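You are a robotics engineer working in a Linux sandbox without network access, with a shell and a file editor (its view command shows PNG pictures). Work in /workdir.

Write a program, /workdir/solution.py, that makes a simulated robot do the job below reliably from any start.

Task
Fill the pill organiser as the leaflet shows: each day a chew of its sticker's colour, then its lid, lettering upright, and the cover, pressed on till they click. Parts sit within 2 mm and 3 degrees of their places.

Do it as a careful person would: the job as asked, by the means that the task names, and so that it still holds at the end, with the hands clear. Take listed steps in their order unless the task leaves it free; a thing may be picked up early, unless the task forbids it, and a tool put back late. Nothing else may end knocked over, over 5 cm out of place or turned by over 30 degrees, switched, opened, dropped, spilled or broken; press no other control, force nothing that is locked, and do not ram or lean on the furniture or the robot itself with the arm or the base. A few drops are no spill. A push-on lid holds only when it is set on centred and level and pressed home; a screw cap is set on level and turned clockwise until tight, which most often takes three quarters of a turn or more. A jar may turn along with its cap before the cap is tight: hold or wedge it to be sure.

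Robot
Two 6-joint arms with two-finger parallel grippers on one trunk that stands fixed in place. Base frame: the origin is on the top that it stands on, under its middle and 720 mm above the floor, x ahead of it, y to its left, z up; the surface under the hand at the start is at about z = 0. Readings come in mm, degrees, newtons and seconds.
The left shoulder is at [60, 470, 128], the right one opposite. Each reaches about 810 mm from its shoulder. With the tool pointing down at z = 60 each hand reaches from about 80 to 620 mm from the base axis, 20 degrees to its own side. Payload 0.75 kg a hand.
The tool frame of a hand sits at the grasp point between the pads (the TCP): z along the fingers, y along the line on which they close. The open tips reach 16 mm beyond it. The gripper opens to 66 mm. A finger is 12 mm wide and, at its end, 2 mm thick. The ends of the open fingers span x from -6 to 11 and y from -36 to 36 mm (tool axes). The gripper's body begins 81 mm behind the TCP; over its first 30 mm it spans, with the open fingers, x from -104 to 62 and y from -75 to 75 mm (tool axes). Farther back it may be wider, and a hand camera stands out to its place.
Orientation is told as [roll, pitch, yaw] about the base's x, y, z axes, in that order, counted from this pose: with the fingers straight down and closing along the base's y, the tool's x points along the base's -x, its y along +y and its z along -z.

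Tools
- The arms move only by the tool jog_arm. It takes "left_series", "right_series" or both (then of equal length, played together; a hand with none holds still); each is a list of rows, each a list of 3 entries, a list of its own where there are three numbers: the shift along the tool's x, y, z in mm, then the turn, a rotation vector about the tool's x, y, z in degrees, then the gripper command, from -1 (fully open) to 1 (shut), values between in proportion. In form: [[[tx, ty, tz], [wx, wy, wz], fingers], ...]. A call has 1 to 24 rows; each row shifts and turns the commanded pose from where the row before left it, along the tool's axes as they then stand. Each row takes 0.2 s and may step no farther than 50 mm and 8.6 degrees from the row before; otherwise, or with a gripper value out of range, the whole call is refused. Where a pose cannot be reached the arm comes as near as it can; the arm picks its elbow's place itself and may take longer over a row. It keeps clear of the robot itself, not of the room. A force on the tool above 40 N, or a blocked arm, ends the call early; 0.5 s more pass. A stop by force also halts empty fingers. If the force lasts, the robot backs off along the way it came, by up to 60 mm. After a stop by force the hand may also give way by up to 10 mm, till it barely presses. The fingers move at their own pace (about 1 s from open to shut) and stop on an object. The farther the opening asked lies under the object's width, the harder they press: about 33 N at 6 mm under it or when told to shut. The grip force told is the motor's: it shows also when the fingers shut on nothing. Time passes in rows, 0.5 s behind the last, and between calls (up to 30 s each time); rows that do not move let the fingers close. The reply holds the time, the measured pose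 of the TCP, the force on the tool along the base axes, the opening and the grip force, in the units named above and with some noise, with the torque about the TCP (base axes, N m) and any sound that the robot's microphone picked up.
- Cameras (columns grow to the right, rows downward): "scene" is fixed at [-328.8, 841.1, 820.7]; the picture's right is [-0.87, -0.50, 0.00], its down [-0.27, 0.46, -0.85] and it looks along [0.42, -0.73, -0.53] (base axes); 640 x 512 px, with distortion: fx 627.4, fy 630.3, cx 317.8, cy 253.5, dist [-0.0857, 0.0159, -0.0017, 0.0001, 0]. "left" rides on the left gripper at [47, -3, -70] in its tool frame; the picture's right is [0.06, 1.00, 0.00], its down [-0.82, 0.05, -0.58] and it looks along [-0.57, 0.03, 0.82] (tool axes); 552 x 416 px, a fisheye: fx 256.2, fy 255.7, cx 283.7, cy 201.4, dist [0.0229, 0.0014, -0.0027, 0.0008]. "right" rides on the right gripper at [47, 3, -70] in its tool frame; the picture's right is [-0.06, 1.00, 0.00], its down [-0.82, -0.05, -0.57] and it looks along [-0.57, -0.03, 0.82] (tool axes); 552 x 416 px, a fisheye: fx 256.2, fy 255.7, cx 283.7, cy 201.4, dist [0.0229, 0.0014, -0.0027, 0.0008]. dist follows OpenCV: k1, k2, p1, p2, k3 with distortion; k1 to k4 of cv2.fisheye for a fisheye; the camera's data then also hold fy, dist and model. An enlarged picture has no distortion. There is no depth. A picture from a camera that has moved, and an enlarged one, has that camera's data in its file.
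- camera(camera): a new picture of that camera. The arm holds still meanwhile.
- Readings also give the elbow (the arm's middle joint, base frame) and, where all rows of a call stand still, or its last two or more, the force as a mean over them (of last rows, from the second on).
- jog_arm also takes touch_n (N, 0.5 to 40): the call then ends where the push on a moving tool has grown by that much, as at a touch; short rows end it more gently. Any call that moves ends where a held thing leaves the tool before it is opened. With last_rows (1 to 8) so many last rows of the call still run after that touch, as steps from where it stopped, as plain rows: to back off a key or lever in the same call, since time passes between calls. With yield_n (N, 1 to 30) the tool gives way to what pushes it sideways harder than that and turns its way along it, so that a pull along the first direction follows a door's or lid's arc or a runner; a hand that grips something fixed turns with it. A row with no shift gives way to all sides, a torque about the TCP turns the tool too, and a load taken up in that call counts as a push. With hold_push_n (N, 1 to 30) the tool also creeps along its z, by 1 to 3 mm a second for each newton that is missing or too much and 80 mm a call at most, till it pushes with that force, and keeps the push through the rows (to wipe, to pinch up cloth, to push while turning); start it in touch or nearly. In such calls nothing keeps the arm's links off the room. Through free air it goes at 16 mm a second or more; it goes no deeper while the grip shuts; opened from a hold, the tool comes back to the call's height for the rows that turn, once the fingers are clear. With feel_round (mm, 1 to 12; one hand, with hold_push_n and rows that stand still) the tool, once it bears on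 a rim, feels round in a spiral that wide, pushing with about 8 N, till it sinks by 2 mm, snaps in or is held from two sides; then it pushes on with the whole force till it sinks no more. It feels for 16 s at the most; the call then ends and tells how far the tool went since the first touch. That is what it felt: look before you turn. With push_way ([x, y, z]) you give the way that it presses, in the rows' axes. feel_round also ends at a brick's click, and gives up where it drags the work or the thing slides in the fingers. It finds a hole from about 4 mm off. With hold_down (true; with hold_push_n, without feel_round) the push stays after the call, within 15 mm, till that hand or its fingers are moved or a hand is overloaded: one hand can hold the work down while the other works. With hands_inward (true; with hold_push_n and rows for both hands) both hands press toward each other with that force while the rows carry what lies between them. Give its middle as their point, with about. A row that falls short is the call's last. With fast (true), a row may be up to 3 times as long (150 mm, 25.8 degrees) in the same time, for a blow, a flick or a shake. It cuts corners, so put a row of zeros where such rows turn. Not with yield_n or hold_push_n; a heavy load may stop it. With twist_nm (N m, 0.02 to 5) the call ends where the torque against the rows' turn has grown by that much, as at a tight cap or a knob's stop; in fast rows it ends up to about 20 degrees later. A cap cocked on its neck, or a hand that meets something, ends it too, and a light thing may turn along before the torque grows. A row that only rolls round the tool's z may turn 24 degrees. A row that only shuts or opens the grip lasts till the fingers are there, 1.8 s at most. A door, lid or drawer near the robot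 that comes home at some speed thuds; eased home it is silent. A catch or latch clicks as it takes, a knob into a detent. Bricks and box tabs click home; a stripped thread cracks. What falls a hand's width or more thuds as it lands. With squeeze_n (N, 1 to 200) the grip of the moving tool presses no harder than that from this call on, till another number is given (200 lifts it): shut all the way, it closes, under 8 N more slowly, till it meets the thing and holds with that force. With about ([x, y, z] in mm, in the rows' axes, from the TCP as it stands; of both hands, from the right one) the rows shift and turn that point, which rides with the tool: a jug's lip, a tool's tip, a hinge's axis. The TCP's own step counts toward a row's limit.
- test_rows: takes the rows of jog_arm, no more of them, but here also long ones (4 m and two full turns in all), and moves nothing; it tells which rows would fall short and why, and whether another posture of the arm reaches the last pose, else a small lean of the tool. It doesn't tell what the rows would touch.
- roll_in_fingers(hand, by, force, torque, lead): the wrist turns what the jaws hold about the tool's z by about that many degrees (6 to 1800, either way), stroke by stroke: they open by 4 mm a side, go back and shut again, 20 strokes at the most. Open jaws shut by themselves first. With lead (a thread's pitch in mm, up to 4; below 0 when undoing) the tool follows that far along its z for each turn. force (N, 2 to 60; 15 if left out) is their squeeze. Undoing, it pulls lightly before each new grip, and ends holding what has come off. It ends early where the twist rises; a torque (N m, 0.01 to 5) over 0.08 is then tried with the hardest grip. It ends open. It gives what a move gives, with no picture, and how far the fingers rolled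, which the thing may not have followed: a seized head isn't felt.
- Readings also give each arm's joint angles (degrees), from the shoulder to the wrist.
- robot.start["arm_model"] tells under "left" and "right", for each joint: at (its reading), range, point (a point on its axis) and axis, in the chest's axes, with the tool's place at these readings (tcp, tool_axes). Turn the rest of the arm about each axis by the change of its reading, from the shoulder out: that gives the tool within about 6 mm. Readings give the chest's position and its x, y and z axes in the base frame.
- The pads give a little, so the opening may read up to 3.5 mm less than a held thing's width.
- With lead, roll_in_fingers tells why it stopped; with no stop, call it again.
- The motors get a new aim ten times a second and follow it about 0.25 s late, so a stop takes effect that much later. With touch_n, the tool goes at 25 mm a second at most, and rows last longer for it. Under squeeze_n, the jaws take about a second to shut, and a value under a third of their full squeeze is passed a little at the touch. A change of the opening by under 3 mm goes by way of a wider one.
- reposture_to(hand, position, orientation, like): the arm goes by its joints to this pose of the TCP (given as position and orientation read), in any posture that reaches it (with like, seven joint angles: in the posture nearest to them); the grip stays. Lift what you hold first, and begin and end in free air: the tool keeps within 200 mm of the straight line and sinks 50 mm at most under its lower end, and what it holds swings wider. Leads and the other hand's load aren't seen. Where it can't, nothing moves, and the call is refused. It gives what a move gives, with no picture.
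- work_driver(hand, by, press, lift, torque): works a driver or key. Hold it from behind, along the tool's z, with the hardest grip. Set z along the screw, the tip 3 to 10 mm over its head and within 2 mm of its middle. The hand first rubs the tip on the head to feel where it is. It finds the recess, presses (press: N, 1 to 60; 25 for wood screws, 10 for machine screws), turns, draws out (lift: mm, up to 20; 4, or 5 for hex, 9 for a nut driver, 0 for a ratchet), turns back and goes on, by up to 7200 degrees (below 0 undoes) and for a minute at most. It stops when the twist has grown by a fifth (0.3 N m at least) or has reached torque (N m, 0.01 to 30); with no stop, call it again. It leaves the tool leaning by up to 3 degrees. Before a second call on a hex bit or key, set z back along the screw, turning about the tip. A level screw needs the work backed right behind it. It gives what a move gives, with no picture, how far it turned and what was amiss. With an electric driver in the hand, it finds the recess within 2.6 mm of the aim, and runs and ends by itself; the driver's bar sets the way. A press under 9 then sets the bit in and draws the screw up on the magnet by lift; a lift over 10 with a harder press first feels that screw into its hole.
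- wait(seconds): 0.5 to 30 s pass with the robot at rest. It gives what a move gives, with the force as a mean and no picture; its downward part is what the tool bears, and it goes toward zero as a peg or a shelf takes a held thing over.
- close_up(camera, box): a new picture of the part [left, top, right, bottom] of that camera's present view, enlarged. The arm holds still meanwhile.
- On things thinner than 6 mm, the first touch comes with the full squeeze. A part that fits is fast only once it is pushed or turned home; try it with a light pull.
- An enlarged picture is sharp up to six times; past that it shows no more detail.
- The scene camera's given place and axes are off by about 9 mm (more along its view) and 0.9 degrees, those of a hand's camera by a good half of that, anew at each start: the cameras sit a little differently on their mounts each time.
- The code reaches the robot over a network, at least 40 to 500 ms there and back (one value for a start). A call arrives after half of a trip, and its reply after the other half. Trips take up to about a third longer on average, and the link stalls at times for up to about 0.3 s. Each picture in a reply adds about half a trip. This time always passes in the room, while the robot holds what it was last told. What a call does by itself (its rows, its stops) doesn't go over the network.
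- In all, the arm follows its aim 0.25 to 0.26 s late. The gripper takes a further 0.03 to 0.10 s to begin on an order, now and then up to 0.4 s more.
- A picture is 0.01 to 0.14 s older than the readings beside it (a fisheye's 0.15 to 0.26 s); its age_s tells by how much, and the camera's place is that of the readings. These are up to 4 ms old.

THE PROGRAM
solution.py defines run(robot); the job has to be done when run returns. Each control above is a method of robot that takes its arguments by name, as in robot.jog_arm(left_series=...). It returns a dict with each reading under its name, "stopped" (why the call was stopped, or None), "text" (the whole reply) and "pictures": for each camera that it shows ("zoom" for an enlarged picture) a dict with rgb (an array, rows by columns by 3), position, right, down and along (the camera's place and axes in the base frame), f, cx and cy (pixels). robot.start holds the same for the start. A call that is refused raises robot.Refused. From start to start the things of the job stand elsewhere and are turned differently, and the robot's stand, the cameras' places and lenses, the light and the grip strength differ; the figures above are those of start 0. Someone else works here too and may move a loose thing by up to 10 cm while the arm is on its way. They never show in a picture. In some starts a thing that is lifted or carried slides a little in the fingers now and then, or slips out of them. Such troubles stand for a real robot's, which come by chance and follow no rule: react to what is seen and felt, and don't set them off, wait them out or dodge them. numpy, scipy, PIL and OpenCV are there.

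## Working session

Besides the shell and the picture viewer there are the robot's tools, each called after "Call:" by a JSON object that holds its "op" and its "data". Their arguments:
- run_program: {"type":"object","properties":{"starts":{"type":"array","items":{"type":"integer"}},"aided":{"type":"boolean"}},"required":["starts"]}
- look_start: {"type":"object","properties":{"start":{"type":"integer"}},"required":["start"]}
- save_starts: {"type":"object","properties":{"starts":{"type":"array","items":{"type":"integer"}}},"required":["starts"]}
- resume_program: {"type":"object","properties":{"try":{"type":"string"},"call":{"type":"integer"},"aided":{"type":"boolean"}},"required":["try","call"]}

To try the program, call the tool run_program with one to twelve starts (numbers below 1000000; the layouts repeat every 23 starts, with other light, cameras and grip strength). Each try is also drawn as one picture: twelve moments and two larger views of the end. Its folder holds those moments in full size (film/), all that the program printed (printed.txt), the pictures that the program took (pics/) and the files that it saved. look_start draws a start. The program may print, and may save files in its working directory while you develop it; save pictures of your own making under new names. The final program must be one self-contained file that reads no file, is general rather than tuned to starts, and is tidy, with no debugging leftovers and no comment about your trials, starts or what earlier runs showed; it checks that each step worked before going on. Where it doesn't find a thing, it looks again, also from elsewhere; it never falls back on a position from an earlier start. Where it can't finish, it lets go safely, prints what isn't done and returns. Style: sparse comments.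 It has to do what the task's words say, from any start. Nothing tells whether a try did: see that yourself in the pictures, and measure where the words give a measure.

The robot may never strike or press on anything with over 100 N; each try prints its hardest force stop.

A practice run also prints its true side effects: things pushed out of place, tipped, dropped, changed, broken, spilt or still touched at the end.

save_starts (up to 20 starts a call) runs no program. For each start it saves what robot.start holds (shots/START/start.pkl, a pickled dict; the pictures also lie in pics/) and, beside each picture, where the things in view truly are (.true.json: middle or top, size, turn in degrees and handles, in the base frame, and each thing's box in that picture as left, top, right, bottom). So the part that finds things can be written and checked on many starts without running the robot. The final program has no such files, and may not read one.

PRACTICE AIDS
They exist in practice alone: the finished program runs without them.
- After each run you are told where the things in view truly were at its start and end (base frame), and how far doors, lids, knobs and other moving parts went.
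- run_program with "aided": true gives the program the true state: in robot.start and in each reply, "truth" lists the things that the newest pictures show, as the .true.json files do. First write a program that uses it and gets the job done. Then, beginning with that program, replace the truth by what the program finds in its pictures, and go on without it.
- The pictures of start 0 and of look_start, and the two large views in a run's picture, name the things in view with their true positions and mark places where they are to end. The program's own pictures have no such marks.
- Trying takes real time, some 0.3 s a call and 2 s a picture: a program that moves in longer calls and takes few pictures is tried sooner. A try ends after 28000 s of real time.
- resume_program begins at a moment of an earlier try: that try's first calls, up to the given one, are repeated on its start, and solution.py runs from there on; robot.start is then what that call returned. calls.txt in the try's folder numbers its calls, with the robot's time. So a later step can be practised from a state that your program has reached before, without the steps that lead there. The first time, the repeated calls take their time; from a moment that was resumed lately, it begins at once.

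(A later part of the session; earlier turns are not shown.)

View /workdir/tmp/a.png

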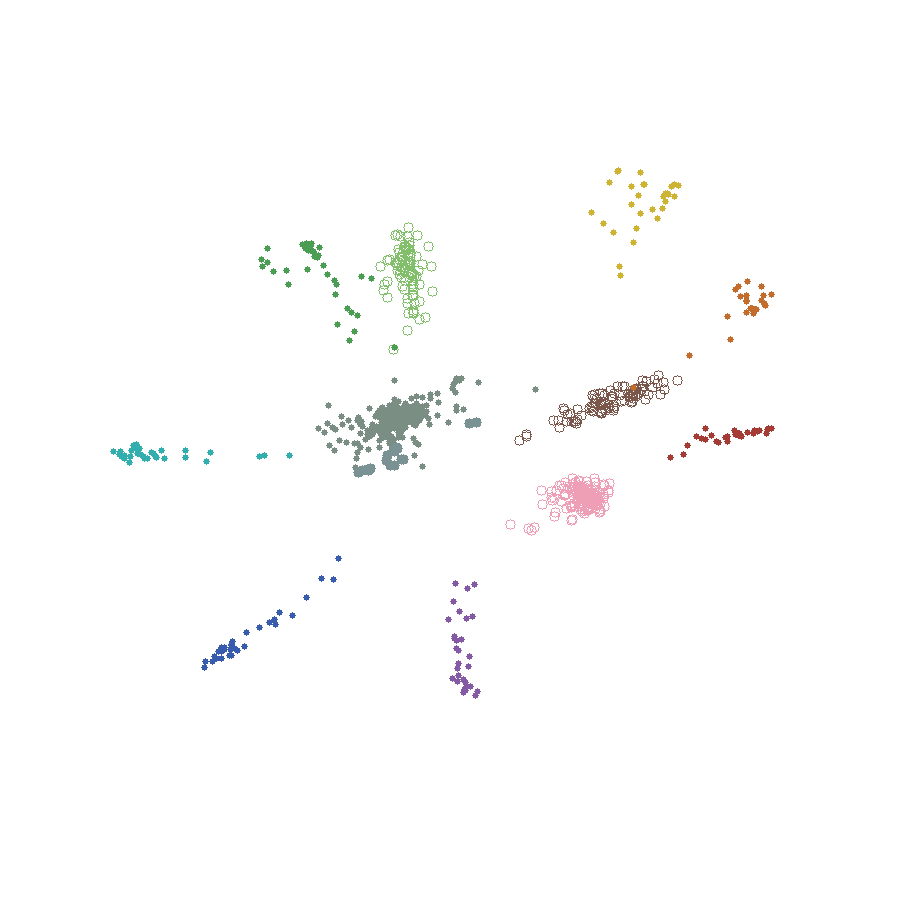

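```bash
cd /workdir && ls -la . src tmp && cat src/10_geom.py src/20_shapes.py
```

```text
.:
total 76
drwxr-xr-x  9 agent agent  4096 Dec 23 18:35 .
drwxr-xr-x 22 root  root   4096 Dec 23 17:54 ..
drwxr-xr-x  2 agent agent  4096 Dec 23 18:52 __pycache__
drwxr-xr-x  2 agent agent  4096 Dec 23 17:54 pics
drwxr-xr-x 21 agent agent  4096 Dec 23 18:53 runs
drwxr-xr-x 30 agent agent  4096 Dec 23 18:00 shots
-rw-r--r--  1 agent agent 38159 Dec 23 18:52 solution.py
drwxr-xr-x  2 agent agent  4096 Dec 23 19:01 src
drwxr-xr-x  3 agent agent  4096 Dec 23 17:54 start0
drwxr-xr-x  2 agent agent  4096 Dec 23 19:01 tmp

src:
total 56
drwxr-xr-x 2 agent agent  4096 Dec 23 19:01 .
drwxr-xr-x 9 agent agent  4096 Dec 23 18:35 ..
-rw-r--r-- 1 agent agent  1901 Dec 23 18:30 10_geom.py
-rw-r--r-- 1 agent agent  7541 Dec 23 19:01 20_shapes.py
-rw-r--r-- 1 agent agent  7754 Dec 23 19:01 30_eye.py
-rw-r--r-- 1 agent agent  7930 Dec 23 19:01 35_find.py
-rw-r--r-- 1 agent agent 12327 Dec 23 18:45 40_arm.py
-rw-r--r-- 1 agent agent  3011 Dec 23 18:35 50_world.py

tmp:
total 15616
drwxr-xr-x 2 agent agent    4096 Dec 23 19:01 .
drwxr-xr-x 9 agent agent    4096 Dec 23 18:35 ..
-rw-r--r-- 1 agent agent   27777 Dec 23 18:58 a.png
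-rw-r--r-- 1 agent agent 1226878 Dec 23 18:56 b.png
-rw-r--r-- 1 agent agent    1024 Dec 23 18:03 base0.py
-rw-r--r-- 1 agent agent    4737 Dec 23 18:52 base1.py
-rw-r--r-- 1 agent agent    1140 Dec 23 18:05 boxpnp.py
-rw-r--r-- 1 agent agent  223858 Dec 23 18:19 cal1.pkl
-rw-r--r-- 1 agent agent    1162 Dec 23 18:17 cal1.py
-rw-r--r-- 1 agent agent    1772 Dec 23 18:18 cal2.py
-rw-r--r-- 1 agent agent   60636 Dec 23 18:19 cal3.pkl
-rw-r--r-- 1 agent agent    1858 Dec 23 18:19 cal3.py
-rw-r--r-- 1 agent agent    1022 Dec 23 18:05 cam.py
-rw-r--r-- 1 agent agent    1047 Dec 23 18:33 dev.py
-rw-r--r-- 1 agent agent     874 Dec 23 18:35 e1.py
-rw-r--r-- 1 agent agent    1841 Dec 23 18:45 e2.py
-rw-r--r-- 1 agent agent    2731 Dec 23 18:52 e3.py
-rw-r--r-- 1 agent agent    3903 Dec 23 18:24 fing.py
-rw-r--r-- 1 agent agent     745 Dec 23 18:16 fric.py
-rw-r--r-- 1 agent agent     439 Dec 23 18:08 geo1.pkl
-rw-r--r-- 1 agent agent    3390 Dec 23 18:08 geo1.py
-rw-r--r-- 1 agent agent     599 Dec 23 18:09 geo2.pkl
-rw-r--r-- 1 agent agent    4148 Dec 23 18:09 geo2.py
-rw-r--r-- 1 agent agent    1220 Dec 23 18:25 geo3.py
-rw-r--r-- 1 agent agent    1024 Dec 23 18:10 kin.py
-rw-r--r-- 1 agent agent   57964 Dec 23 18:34 layouts.pkl
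-rw-r--r-- 1 agent agent     897 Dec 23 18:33 lib.py
-rw-r--r-- 1 agent agent  899630 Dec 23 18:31 m_005_start14.png
-rw-r--r-- 1 agent agent 4740803 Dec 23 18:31 m_006_start1.png
-rwxr-xr-x 1 agent agent     190 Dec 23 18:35 mk.sh
-rw-r--r-- 1 agent agent     696 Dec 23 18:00 mont.py
-rw-r--r-- 1 agent agent     315 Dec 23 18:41 ov.py
-rw-r--r-- 1 agent agent 4537907 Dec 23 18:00 scene0.png
-rw-r--r-- 1 agent agent 4045405 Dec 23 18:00 scene1.png
-rw-r--r-- 1 agent agent    1222 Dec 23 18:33 t1.py
-rw-r--r-- 1 agent agent    1761 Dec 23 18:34 t2.py
-rw-r--r-- 1 agent agent    1540 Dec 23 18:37 t3.py
-rw-r--r-- 1 agent agent    1908 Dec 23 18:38 t4.py
-rw-r--r-- 1 agent agent     715 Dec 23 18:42 t5.py
-rw-r--r-- 1 agent agent     450 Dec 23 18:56 t6.py
-rw-r--r-- 1 agent agent    3839 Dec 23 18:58 t7.py
-rw-r--r-- 1 agent agent    2368 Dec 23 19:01 t8.py
-rw-r--r-- 1 agent agent    5292 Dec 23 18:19 trk.py
-rw-r--r-- 1 agent agent    1091 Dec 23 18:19 zf.py
"""Fills the weekly pill organiser: a chew for each day, the seven lids, then the clear cover.

Lengths are in mm, angles in radians, poses are 4 x 4 matrices. Every part is found with the hand
cameras and placed by comparing it with the organiser in one and the same picture.
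"""
import itertools

import cv2
import numpy as np
from scipy import ndimage
from scipy.spatial.transform import Rotation

DEG = np.pi / 180
DOWN = np.diag([-1.0, 1.0, -1.0])
DAYS = ["Monday", "Tuesday", "Wednesday", "Thursday", "Friday", "Saturday", "Sunday"]


class Trouble(Exception):
    """A step did not work out."""


# ---------------------------------------------------------------- poses

def turn(vector):
    return cv2.Rodrigues(np.array(vector, float))[0]


def pose(place=(0, 0, 0), axes=None):
    T = np.eye(4)
    T[:3, 3] = place
    if axes is not None:
        T[:3, :3] = axes
    return T


def flat(x, y, z=0.0, yaw=0.0):
    return pose((x, y, z), turn((0, 0, yaw)))


def inv(T):
    return pose(-T[:3, :3].T @ T[:3, 3], T[:3, :3].T)


def apply(T, points):
    return np.asarray(points, float) @ T[:3, :3].T + T[:3, 3]


def step(v):
    return pose(v[:3], turn(v[3:]))


def unstep(T):
    return np.r_[T[:3, 3], Rotation.from_matrix(T[:3, :3]).as_rotvec()]


def raised(T, height):
    return pose((0, 0, height)) @ T


def heading(T):
    return np.arctan2(T[1, 0] - T[0, 1], T[0, 0] + T[1, 1])


def levelled(T):
    return flat(*T[:3, 3], heading(T))


def wrap(angle, period=2 * np.pi):
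    return (angle + period / 2) % period - period / 2


def unit(v):
    return v / (np.linalg.norm(v, axis=-1, keepdims=True) + 1e-12)


def square_up(axes):
    u, _, v = np.linalg.svd(np.array(axes, float).T)
    return u @ v


def spread(shift, angle):
    """Standard deviations of a pose, given in mm and degrees."""
    return np.r_[np.broadcast_to(shift, 3), np.broadcast_to(angle, 3) * DEG]


# ---------------------------------------------------------------- shapes
# An edge point is a row of: place (3), tangent (3), outward normal (3), sign of the outward step
# in brightness, weight, channel. A solid is six planes (outward normal, distance).

BRIGHT, TINT = 0, 1
TIP = np.array([4.2, 0.0, 16.0])
CELL_X, PITCH, FLOOR, RIM, SHOULDER = 12.0, 36.0, 10.0, 35.0, 23.0
CHEW_TOP, PLUG, LID_TOP, COVER_TOP = 14.0, 6.0, 14.0, 25.0
BAR = (9.35, -20.9, -17.5, 14.4)


def cell_y(day):
    return (3 - day) * PITCH


def sticker(day):
    return np.array([-29.6, cell_y(day) - 11.5, 17.0])


def lid_seat(day):
    return flat(CELL_X, cell_y(day), RIM - PLUG, -np.pi / 2)


def block(x0, x1, y0, y1, z0, z1):
    return np.c_[np.vstack([np.eye(3), -np.eye(3)]), [x1, y1, z1, -x0, -y0, -z0]][None]


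def carried(T, solids, grow=0.0):
    normal = solids[..., :3] @ T[:3, :3].T
    return np.concatenate([normal, (solids[..., 3] + normal @ T[:3, 3] + grow)[..., None]], -1)


def hidden(points, eye, solids):
    way = (eye - points) @ solids[..., :3].transpose(0, 2, 1)
    room = solids[:, None, :, 3] - points @ solids[..., :3].transpose(0, 2, 1)
    at = room / np.where(np.abs(way) < 1e-9, 1e-9, way)
    enter = np.where(way < -1e-9, at, 0).max(-1).clip(0)
    leave = np.where(way >= -1e-9, at, 1).min(-1).clip(None, 1)
    return (leave > enter).any(0)


def line(a, b, out, gap, trim=1.5):
    a, b = np.array(a, float), np.array(b, float)
    length = np.linalg.norm(b - a)
    along = (b - a) / length
    at = np.linspace(trim, length - trim, max(2, int(length / gap)))
    return np.c_[a + at[:, None] * along, np.tile(np.r_[along, out], (len(at), 1))]


def frame(x0, x1, y0, y1, z, gap, trim=1.5):
    return np.vstack([line((x0, y0, z), (x1, y0, z), (0, -1, 0), gap, trim),
                      line((x1, y0, z), (x1, y1, z), (1, 0, 0), gap, trim),
                      line((x0, y1, z), (x1, y1, z), (0, 1, 0), gap, trim),
                      line((x0, y0, z), (x0, y1, z), (-1, 0, 0), gap, trim)])


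def tagged(edges, sign, weight=1.0, channel=BRIGHT):
    return np.c_[edges, np.tile([sign, weight, channel], (len(edges), 1))]


def facing_away(edges, eye):
    return edges[((eye - edges[:, :3]) * edges[:, 6:9]).sum(1) < 0]


def outline(half, z0, z1, radius, eye, gap):
    """The silhouette of a box with rounded edges, as seen from the eye."""
    core = np.r_[half, (z1 - z0) / 2] - radius
    middle = np.array([0, 0, (z0 + z1) / 2])
    found = [np.zeros((0, 9))]
    for k, a, b in itertools.product(range(3), (1, -1), (1, -1)):
        along, one, two = np.eye(3)[k], a * np.eye(3)[k - 1], b * np.eye(3)[k - 2]
        corner = middle + (one + two) * core
        view = eye - corner
        view -= along * (view @ along)
        side, sine = unit(np.cross(along, view)), radius / np.linalg.norm(view)
        for way in (side, -side):
            out = way * np.sqrt(1 - sine ** 2) + unit(view) * sine
            if out @ one >= 0 and out @ two >= 0:
                at = corner + radius * out
                found.append(line(at - along * core, at + along * core, out, gap, 0.5))
    return np.vstack(found)


def finger_edges(gap):
    found = []
    for side in (1, -1):
        mirror, y = np.array([1, side, 1]), gap / 2 - 0.1
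        for start, way, length, out in (((9.2, y + 1.7, 16), (0.2, 0.444, -1), 38, (1, 0, 0)),
                                        ((9.2, y, 16), (-1, 0, 0), 10, (0, -1, 0)),
                                        ((-0.8, y, 16), (-0.358, 0.1, -1), 48, (0, -1, 0))):
            a = np.array(start) * mirror
            found.append(line(a, a + length * np.array(way) * mirror, np.array(out) * mirror, 1.5))
    return tagged(np.vstack(found), 1)


def finger_solids(gap):
    y = gap / 2
    planes = np.array([(1, 0, 0.2, 12.4), (-1, 0, 0.358, 6.5), (0, 1, 0.444, y + 8.8),
                       (0, -1, -0.1, -y - 1.6), (0, 0, 1, 16), (0, 0, -1, 40)])
    planes /= np.linalg.norm(planes[:, :3], axis=1)[:, None]
    one = np.vstack([planes[None], block(-28, 29, y + 5, y + 26, -85, -34)])
    return np.vstack([one, one * [1, -1, 1, 1]])


ORGANISER = np.vstack([block(-47, 47, -139, 139, 0, 15), block(-16, 40, -132, 132, 0, SHOULDER),
                       block(-12, 36, -128, 128, 0, RIM)])


def organiser_edges(eye):
    angle = np.arange(20) * np.pi / 10
    ring = np.c_[np.cos(angle), np.sin(angle), 0 * angle]
    found, gap = [], np.clip(eye[2] / 110, 1.2, 2.5)
    for day in range(7):
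        found.append(tagged(frame(-8, 32, cell_y(day) - 16, cell_y(day) + 16, RIM, gap), 1))
        found.append(tagged(np.c_[sticker(day) + 4.72 * ring, np.cross([0, 0, 1], ring), ring], 1))
    strip, shoulder = frame(-40, -16, -132, 132, 16, 3), frame(-16, 40, -132, 132, SHOULDER, 3)
    found += [tagged(frame(-12, 36, -128, 128, RIM, gap), -1, 0.4),
              tagged(facing_away(strip[strip[:, 6] < 1], eye), -1, 0.5),
              tagged(facing_away(shoulder[shoulder[:, 6] > -1], eye), -1, 0.5),
              tagged(facing_away(frame(-47, 47, -139, 139, 15, 4), eye), 1, 0.2)]
    edges = np.vstack(found)
    return edges[~hidden(edges[:, :3], eye, carried(np.eye(4), ORGANISER, -0.1))]


def chew_edges(eye):
    rim = outline((9, 9), 0, CHEW_TOP, 2.0, eye, 0.6)
    edges = tagged(rim, -1, 1, TINT)
    edges[edges[:, 2] < 2, 10] = 0.4
    return edges


def lid_edges(eye):
    cap = outline((17, 24), PLUG, LID_TOP, 1.2, eye, 1.0)
    near = frame(-16.4, 16.4, -23.4, 23.4, LID_TOP - 0.2, 1.0, 2.5)
    near = near[((eye - near[:, :3]) * near[:, 6:9]).sum(1) > 0]
    bar = frame(-BAR[0], BAR[0], BAR[1], BAR[2], BAR[3], 0.8, 0.6)
    return np.vstack([tagged(cap[cap[:, 2] > PLUG + 1.3], -1, 1, TINT), tagged(near, -1, 0.15), tagged(bar, 1, 0.8, TINT)])


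def cover_edges(eye):
    edges = tagged(outline((28, 132), 0, COVER_TOP, 0.5, eye, 1.5), -1, 1, TINT)
    edges[edges[:, 2] < 2, 10] = 0.4
    return edges


def corners(half, top, margin=0.0):
    return np.array(list(itertools.product((-1, 1), (-1, 1), (0, 1)))) * [half[0] + margin, half[1] + margin, top]


def patch(x, y, z, count=9):
    return np.array(list(itertools.product(np.linspace(*x, count), np.linspace(*y, count), [z])))


class Kind:
    """A sort of part: its shape, its looks and how it is held."""

    def __init__(self, name, half, top, solid, edges, turns, hues, yaws, depth, opening, squeeze, lean):
        self.name, self.half, self.top, self.solid, self.edges = name, np.array(half), top, solid, edges
        self.turns, self.hues, self.yaws, self.depth = turns, hues, yaws, depth
        self.opening, self.squeeze, self.lean = opening, squeeze, lean
        self.width, self.pivot = 2 * half[1 if yaws[0] == 0 else 0], np.array([0, 0, top - 2])

    def grasp(self, yaw, tilt):
        """The hand's pose in the part's frame."""
        return flat(0, 0, self.top - self.depth, yaw * DEG) @ pose(axes=turn((0, tilt * DEG, 0)) @ DOWN) @ pose(-TIP)


CHEW = Kind("chew", (9, 9), CHEW_TOP, block(-9, 9, -9, 9, 0, CHEW_TOP), chew_edges, 4,
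            {"pink": 340, "brown": 17, "green": 103}, (0, 90, 180, 270), 4.5, 34, 4.5, 15)
LID = Kind("lid", (17, 24), LID_TOP, np.vstack([block(-17, 17, -24, 24, PLUG, LID_TOP),
                                                block(-15.6, 15.6, -19.6, 19.6, 0, PLUG)]), lid_edges, 1,
           dict(zip(DAYS, (2, 25, 51, 126, 181, 222, 273))), (0, 180), 5.5, 63, 25, 25)
COVER = Kind("cover", (28, 132), COVER_TOP, block(-28, 28, -132, 132, 0, COVER_TOP), cover_edges, 2,
             {}, (90, 270), 12, 66, 30, 30)
```

```bash
cd /workdir && cat src/30_eye.py src/35_find.py
```

```text
# ---------------------------------------------------------------- pictures

def sample(image, at):
    at = at.astype(np.float32)
    return cv2.remap(image, at[..., 0], at[..., 1], cv2.INTER_LINEAR, borderMode=cv2.BORDER_REPLICATE)


class Eye:
    """A picture with its lens, the camera's place and the solids that block its view."""

    def __init__(self, picture, white=1.0):
        self.rgb = (picture["rgb"] / np.asarray(white)).astype(np.float32)
        self.soft = cv2.GaussianBlur(self.rgb, (0, 0), 0.9)
        self.grey = self.soft.mean(2)
        self.size = np.array(self.rgb.shape[1::-1])
        self.focal = np.array([picture["f"], picture.get("fy", picture["f"])])
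        self.centre = np.array([picture["cx"], picture["cy"]]) - 0.5
        self.model, self.dist = picture.get("model"), picture.get("dist")
        self.place = pose(picture["position"], square_up([picture[k] for k in ("right", "down", "along")]))
        self.blockers = np.zeros((0, 6, 4))

    def project(self, X):
        k = self.dist
        if self.model == "fisheye":
            r = np.hypot(X[..., 0], X[..., 1]) + 1e-9
            t = np.arctan2(r, X[..., 2])
            t = t * (1 + k[0] * t ** 2 + k[1] * t ** 4 + k[2] * t ** 6 + k[3] * t ** 8)
            return X[..., :2] * (t / r)[..., None] * self.focal + self.centre
        a = X[..., :2] / np.maximum(X[..., 2:], 1e-3)
        if self.model:
            r2 = np.minimum((a ** 2).sum(-1, keepdims=True), 1.5)
            a = a * (1 + k[0] * r2 + k[1] * r2 ** 2)
        return a * self.focal + self.centre

    def shows(self, X, margin=4):
        at = self.project(X)
        inside = (at > margin).all(-1) & (at < self.size - 1 - margin).all(-1)
        return inside & (X[..., 2] > 0.5 * np.linalg.norm(X, axis=-1))

    def colours(self, points):
        """The colours at these points of the room, and whether each is in view."""
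        X = apply(inv(self.place), np.reshape(points, (-1, 3)))
        at = self.project(X)
        seen = self.shows(X)
        if self.model == "fisheye":
            seen &= np.hypot(*(at - self.centre).T) < 268
        seen[seen] = ~hidden(X[seen], np.zeros(3), self.blockers)
        shape = np.shape(points)[:-1]
        rgb = sample(self.soft, at.reshape(-1, shape[-1], 2))
        return rgb.reshape(*shape, 3), seen.reshape(shape)

    def tint(self, colour, ground):
        """How far each pixel leans from the ground's hue toward the colour, whatever the shade."""
        ground = unit(np.asarray(ground, float))
        way = unit(colour - (colour @ ground) * ground)
        lean = self.soft @ way / (np.linalg.norm(self.soft, axis=2) + 12)
        return (150 * lean / (unit(colour) @ way) + 40).clip(0, 255).astype(np.float32)

    def haze(self, inside, outside):
        """The mix of colours that best tells the one set of samples from the other."""
        inside, outside = np.log(inside + 10), np.log(outside + 10)
        step_in = np.median(inside, 0) - np.median(outside, 0)
        way = np.linalg.solve(np.cov(inside.T) + np.cov(outside.T) + 0.03 ** 2 * np.eye(3), step_in)
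        level = (np.log(cv2.GaussianBlur(self.soft, (0, 0), 0.8) + 10) - np.median(outside, 0)) @ way
        return (110 * level / (step_in @ way + 1e-9) + 60).clip(0, 255).astype(np.float32)


class Fit:
    """Moves a shape till its edges lie on those of a picture. Poses are in the camera's frame."""

    def __init__(self, eye, shape, guess, sigma, reach, pivot=(0, 0, 0), tint=None, blockers=None):
        self.eye, self.shape, self.pivot = eye, shape, np.array(pivot, float)
        self.images = [eye.grey, tint]
        self.blockers = eye.blockers if blockers is None else blockers
        self.pose, self.info, self.share, self.count, self.score = guess, np.zeros((6, 6)), 0.0, 0, 0
        self.scale = eye.focal[0] / np.linalg.norm(apply(guess, pivot))
        prior, v, about = np.diag(1 / np.square(sigma)), np.zeros(6), pose(pivot)
        first = int(np.clip(reach * self.scale, 4, 60))
        for stage, span in enumerate([first] + [s for s in (16, 8) if s < 0.7 * first] + [5, 3, 3]):
            edges, seen, normal, weight, shift = self.search(span, stage == 0)
            if (weight > 0).sum() < 8:
                return
            width = max(0.5, 0.15 * span)
            for k in range(6):
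                miss, slope = self.misses(edges, seen, normal)
                odd = (miss - shift) / (2 * width) if k == 0 else miss / width
                w = weight / (1 + odd ** 2) ** 2
                self.info = (slope.T * w) @ slope
                v = v + np.linalg.solve(self.info + prior, slope.T @ (w * miss) - prior @ v)
                self.pose = guess @ about @ step(v) @ inv(about)
        self.edges, self.agree = edges, (weight > 0) & (np.abs(miss) < max(1.0, 0.25 * self.scale))
        self.count, self.share = int(self.agree.sum()), np.average(self.agree, weights=edges[:, 10])
        self.score = (self.agree - 0.4) @ edges[:, 10]

    def misses(self, edges, seen, normal):
        X = apply(self.pose, edges[:, :3])
        at = self.eye.project(X)
        pull = np.stack([((self.eye.project(X + 0.01 * axis) - at) * normal).sum(1) * 100
                         for axis in self.pose[:3, :3].T], 1)
        return ((seen - at) * normal).sum(1), np.c_[pull, np.cross(edges[:, :3] - self.pivot, pull)]

    def search(self, span, coarse):
        eye, R = self.eye, self.pose[:3, :3]
        edges = self.shape(inv(self.pose)[:3, 3])
        X = apply(self.pose, edges[:, :3])
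        keep = eye.shows(X) & ~hidden(X, np.zeros(3), self.blockers)
        edges, X = edges[keep], X[keep]
        if len(edges) < 8:
            return edges, None, None, np.zeros(0), None
        at = eye.project(X)
        along = unit(eye.project(X + 0.1 * edges[:, 3:6] @ R.T) - at)
        normal = along[:, ::-1] * [1, -1]
        normal *= np.sign(((eye.project(X + 0.1 * edges[:, 6:9] @ R.T) - at) * normal).sum(1) + 1e-12)[:, None]
        offsets = np.arange(-span - 1, span + 1.1, 0.5)
        profile = np.zeros((len(edges), len(offsets)), np.float32)
        for channel, image in enumerate(self.images):
            rows = edges[:, 11] == channel
            if rows.any():
                across = at[rows, None] + offsets[:, None] * normal[rows, None]
                profile[rows] = np.mean([sample(image, across + a * along[rows, None]) for a in (-1.5, 0, 1.5)], 0)
        rise = (profile[:, 3:-1] - profile[:, 1:-3]) * edges[:, 9:10]
        contrast = 4 * rise / (profile[:, 4:] + profile[:, :-4] + 20)
        score, offsets, rows = np.sqrt(contrast.clip(0, 0.4)), offsets[2:-2], np.arange(len(edges))
        shift, width = np.zeros(len(edges)), 0.7 * span
        if coarse:
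            grid = np.stack(np.meshgrid(*[np.linspace(-span, span, min(2 * span + 1, 49))] * 2), -1).reshape(-1, 2)
            grid = grid[np.hypot(*grid.T) <= span]
            column = np.rint(2 * (grid @ normal.T + span)).astype(int).clip(0, len(offsets) - 1)
            votes = ndimage.gaussian_filter1d(score, 1.5 + 0.1 * span, axis=1)[rows, column] @ edges[:, 10]
            shift, width = normal @ grid[votes.argmax()], 2.5 + 0.15 * span
        peak = (rise[:, 1:-1] >= rise[:, :-2]) & (rise[:, 1:-1] > rise[:, 2:]) & (contrast[:, 1:-1] > 0.03)
        merit = peak * score[:, 1:-1] * np.exp(-0.5 * ((offsets[1:-1] - shift[:, None]) / width) ** 2)
        best = merit.argmax(1) + 1
        a, b, c = (rise[rows, best + k] for k in (-1, 0, 1))
        found = offsets[best] + (0.25 * (a - c) / np.minimum(a - 2 * b + c, -1e-6)).clip(-0.5, 0.5)
        weight = (merit.max(1) > 0.02) * edges[:, 10] * (contrast[rows, best] / 0.15).clip(0, 1)
        return edges, at + found[:, None] * normal, normal, weight, shift


# ---------------------------------------------------------------- finding things

def chroma(rgb):
    """Hue as the angle and saturation as the length of a complex number."""
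    r, g, b = np.moveaxis(rgb, -1, 0)
    return (r - (g + b) / 2 + 0.866j * (g - b)) / (np.max(rgb, axis=-1) + 10)


def vivid(rgb):
    """The typical colour of the more saturated half of the samples."""
    saturation = np.abs(chroma(rgb))
    return np.median(rgb[saturation >= np.median(saturation)], 0)


def hue_name(hues, rgb, within=16):
    off = {name: abs(wrap(np.angle(chroma(rgb), deg=True) - hue, 360)) for name, hue in hues.items()}
    name = min(off, key=off.get)
    return name if off[name] < within else None


def plan_grid(centre, half, pitch, z):
    """Points of a level plane; rows run along x and columns along y."""
    half = np.broadcast_to(half, 2)
    x, y = (c + np.arange(-h, h + pitch / 2, pitch) for c, h in zip(centre, half))
    return np.stack(np.broadcast_arrays(x[:, None], y[None], float(z)), -1)


def footprint(points, place, half, margin=0.0):
    local = apply(inv(levelled(place)), points)
    return (np.abs(local[..., :2]) < np.add(half, margin)).all(-1)


def box_mean(image, weight, yaw, pitch, x, y):
    """For each place of a plan, the weighted mean over a box turned by yaw, and how much of it counted."""
    reach = int(np.hypot(np.abs(x).max(), np.abs(y).max()) / pitch + 1) * pitch
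    local = apply(flat(0, 0, 0, -yaw), plan_grid((0, 0), reach, pitch, 0))
    kernel = np.prod([((high - low + pitch) / 2 - np.abs(local[..., k] - (low + high) / 2)).clip(0, pitch)
                      for k, (low, high) in enumerate((x, y))], 0).astype(np.float32)
    total, share = (cv2.filter2D(a.astype(np.float32), -1, kernel / kernel.sum(), borderType=cv2.BORDER_CONSTANT)
                    for a in (image * weight, weight))
    return total / np.maximum(share, 1e-3), share


def peaks(scores, grid, yaws, count, apart):
    found, scores = [], np.array(scores)
    for _ in range(count):
        k, i, j = np.unravel_index(scores.argmax(), scores.shape)
        found.append((scores[k, i, j], flat(*grid[i, j, :2], 0, yaws[k])))
        scores[:, np.linalg.norm(grid - grid[i, j], axis=2) < apart] = -np.inf
    return found


def organiser_guesses(eye):
    """Places where a pale bar lies in a dark frame."""
    grid = plan_grid(apply(eye.place, (0, -60, 280))[:2], 330, 3, 18)
    rgb, seen = eye.colours(grid)
    light, yaws, scores = np.log(rgb.min(2) + 10), np.arange(0, 180, 5) * DEG, []
    for yaw in yaws:
        parts = [box_mean(light, seen, yaw, 3, x, y) for x, y in
                 (((-38, -20), (-125, 125)), ((20, 38), (-125, 125)), ((-48, -41), (-130, 130)), ((41, 48), (-130, 130)))]
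        (one, a), (two, b), (rim_one, c), (rim_two, d) = parts
        edge = np.maximum(np.minimum(one - rim_one, one - two + 0.3), np.minimum(two - rim_two, two - one + 0.3))
        scores.append((edge + 0.3 * (one + two - rim_one - rim_two)) * np.minimum.reduce([a, b, c, d]))
    return [place for _, place in peaks(scores, grid, yaws, 4, 40)]


def ground_chroma(eye):
    """The table's hue, taken from the ground below the camera."""
    rgb, seen = eye.colours(plan_grid(eye.place[:2, 3], 1.2 * eye.place[2, 3], eye.place[2, 3] / 25, 0))
    values = chroma(rgb[seen])
    near = np.abs(values[:, None] - values[None, ::5]) < 0.04
    return values[near[:, (near.sum(0) * (np.abs(values[::5]) + 0.02).clip(0, 0.12)).argmax()]].mean()


def bare(rgb, ground):
    """Whether a colour is the table's, in sun or shade."""
    tone = chroma(rgb)
    lean = np.real((tone - ground) * np.exp(-2j * np.pi / 3))
    return (lean > -0.5 * np.real(ground * np.exp(-2j * np.pi / 3))) & (np.abs(tone - ground) < 0.17)


class Part:
    def __init__(self, kind, name, place, weight=1.0):
        self.kind, self.name, self.place, self.weight = kind, name, place, weight
        self.colour = self.ground = None


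def bar_side(eye, place):
    """The lid's pose with its white bar on the right side, and how plain that was."""
    ends = []
    for side in (1, -1):
        strips = apply(place, [patch((-6 * side, 6 * side), ((y - 0.7) * side, (y + 0.7) * side), LID_TOP, 4)
                               for y in np.arange(-22, -16, 0.75)])
        rgb, _ = eye.colours(strips)
        pale = (rgb.min(2) / (rgb.max(2) + 10)).mean(1)
        ends.append(pale[1:-1].max() - pale[-1])
    return place @ flat(0, 0, 0, np.pi * (ends[1] > ends[0])), abs(ends[0] - ends[1])


def spot_parts(eye):
    """The chews and lids that a wide picture shows standing on the table."""
    height = eye.place[2, 3]
    pitch = np.clip(height / 220, 0.7, 1.5)
    grid = plan_grid(eye.place[:2, 3], 1.6 * height, pitch, 12)
    rgb, seen = eye.colours(grid)
    ground = ground_chroma(eye)
    strength, table = np.abs(chroma(rgb) - ground), bare(rgb, ground)
    labels, _ = ndimage.label(ndimage.binary_opening(ndimage.binary_fill_holes(seen & (strength > 0.19))))
    found = []
    for number, box in enumerate(ndimage.find_objects(labels), 1):
        box = tuple(slice(max(s.start - int(9 / pitch), 0), s.stop + int(9 / pitch)) for s in box)
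        blob = labels[box] == number
        if not 120 < blob.sum() * pitch ** 2 < 3500 or not seen[box][ndimage.binary_dilation(blob)].all():
            continue
        away = ndimage.distance_transform_edt(~blob) * pitch
        ring = (away > 3) & (away < 9) & seen[box]
        core = blob & (strength[box] > 0.5 * np.percentile(strength[box][blob], 80))
        (x, y), size, angle = cv2.minAreaRect(grid[box][core][:, :2].astype(np.float32))
        slant = np.hypot(*((x, y) - eye.place[:2, 3])) / height
        for kind in (CHEW, LID):
            excess = np.sort(size) - 2 * kind.half
            name = hue_name(kind.hues, vivid(rgb[box][core]))
            solid = ndimage.binary_fill_holes(core).sum() * pitch ** 2 > 0.55 * np.prod(size)
            if name and solid and ((excess > -6) & (excess < 5 + 11 * slant)).all() and table[box][ring].mean() > 0.35:
                place = flat(x, y, 0, (angle + 90 * (size[0] > size[1])) * DEG)
                place[:2, 3] += (place[:2, 3] - eye.place[:2, 3]) / height * (3 if kind is CHEW else 1)
                if kind is LID:
                    place = bar_side(eye, place)[0]
                found.append(Part(kind, name, place, table[box][ring].mean() * (300 / height) ** 2 / (1 + slant ** 2) ** 2))
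    return found


def spot_cover(eyes, taken):
    """Places where the table looks hazy over the cover's size, the likeliest first."""
    grid = plan_grid((300, 0), (400, 700), 4, COVER_TOP - 3)
    total, weight = np.zeros(grid.shape[:2]), np.zeros(grid.shape[:2])
    for eye in eyes:
        rgb, seen = eye.colours(grid)
        tone = chroma(rgb) - ground_chroma(eye)
        near = seen * (np.abs(tone) < 0.2) * (eye.place[2, 3] / np.linalg.norm(grid - eye.place[:3, 3], axis=2)) ** 4
        total += near * np.real(tone * np.exp(-1j * 265 * DEG)).clip(-0.1, 0.1)
        weight += near
    counted = (weight > 0.1) & ~footprint(grid, taken, (47, 139), 8)
    haze, yaws, scores = total / (weight + 1e-6), np.arange(0, 180, 3) * DEG, []
    for yaw in yaws:
        steps = []
        for side in (1, -1):
            for inner, outer in [((sorted((6 * side, 24 * side)), y), (sorted((34 * side, 46 * side)), y))
                                 for y in ((-125, 0), (0, 125))] + [
                                (((-22, 22), sorted((100 * side, 126 * side))), ((-22, 22), sorted((139 * side, 160 * side))))]:
                (within, a), (beyond, b) = (box_mean(haze, counted, yaw, 4, *box) for box in (inner, outer))
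                steps.append((within - beyond) * (3 * np.minimum(a, b)).clip(0, 1))
        scores.append(np.mean(steps, 0) + 2 * np.min(steps, 0))
    return [Part(COVER, "cover", place, score) for score, place in peaks(scores, grid, yaws, 2, 60) if score > 0.015]
```

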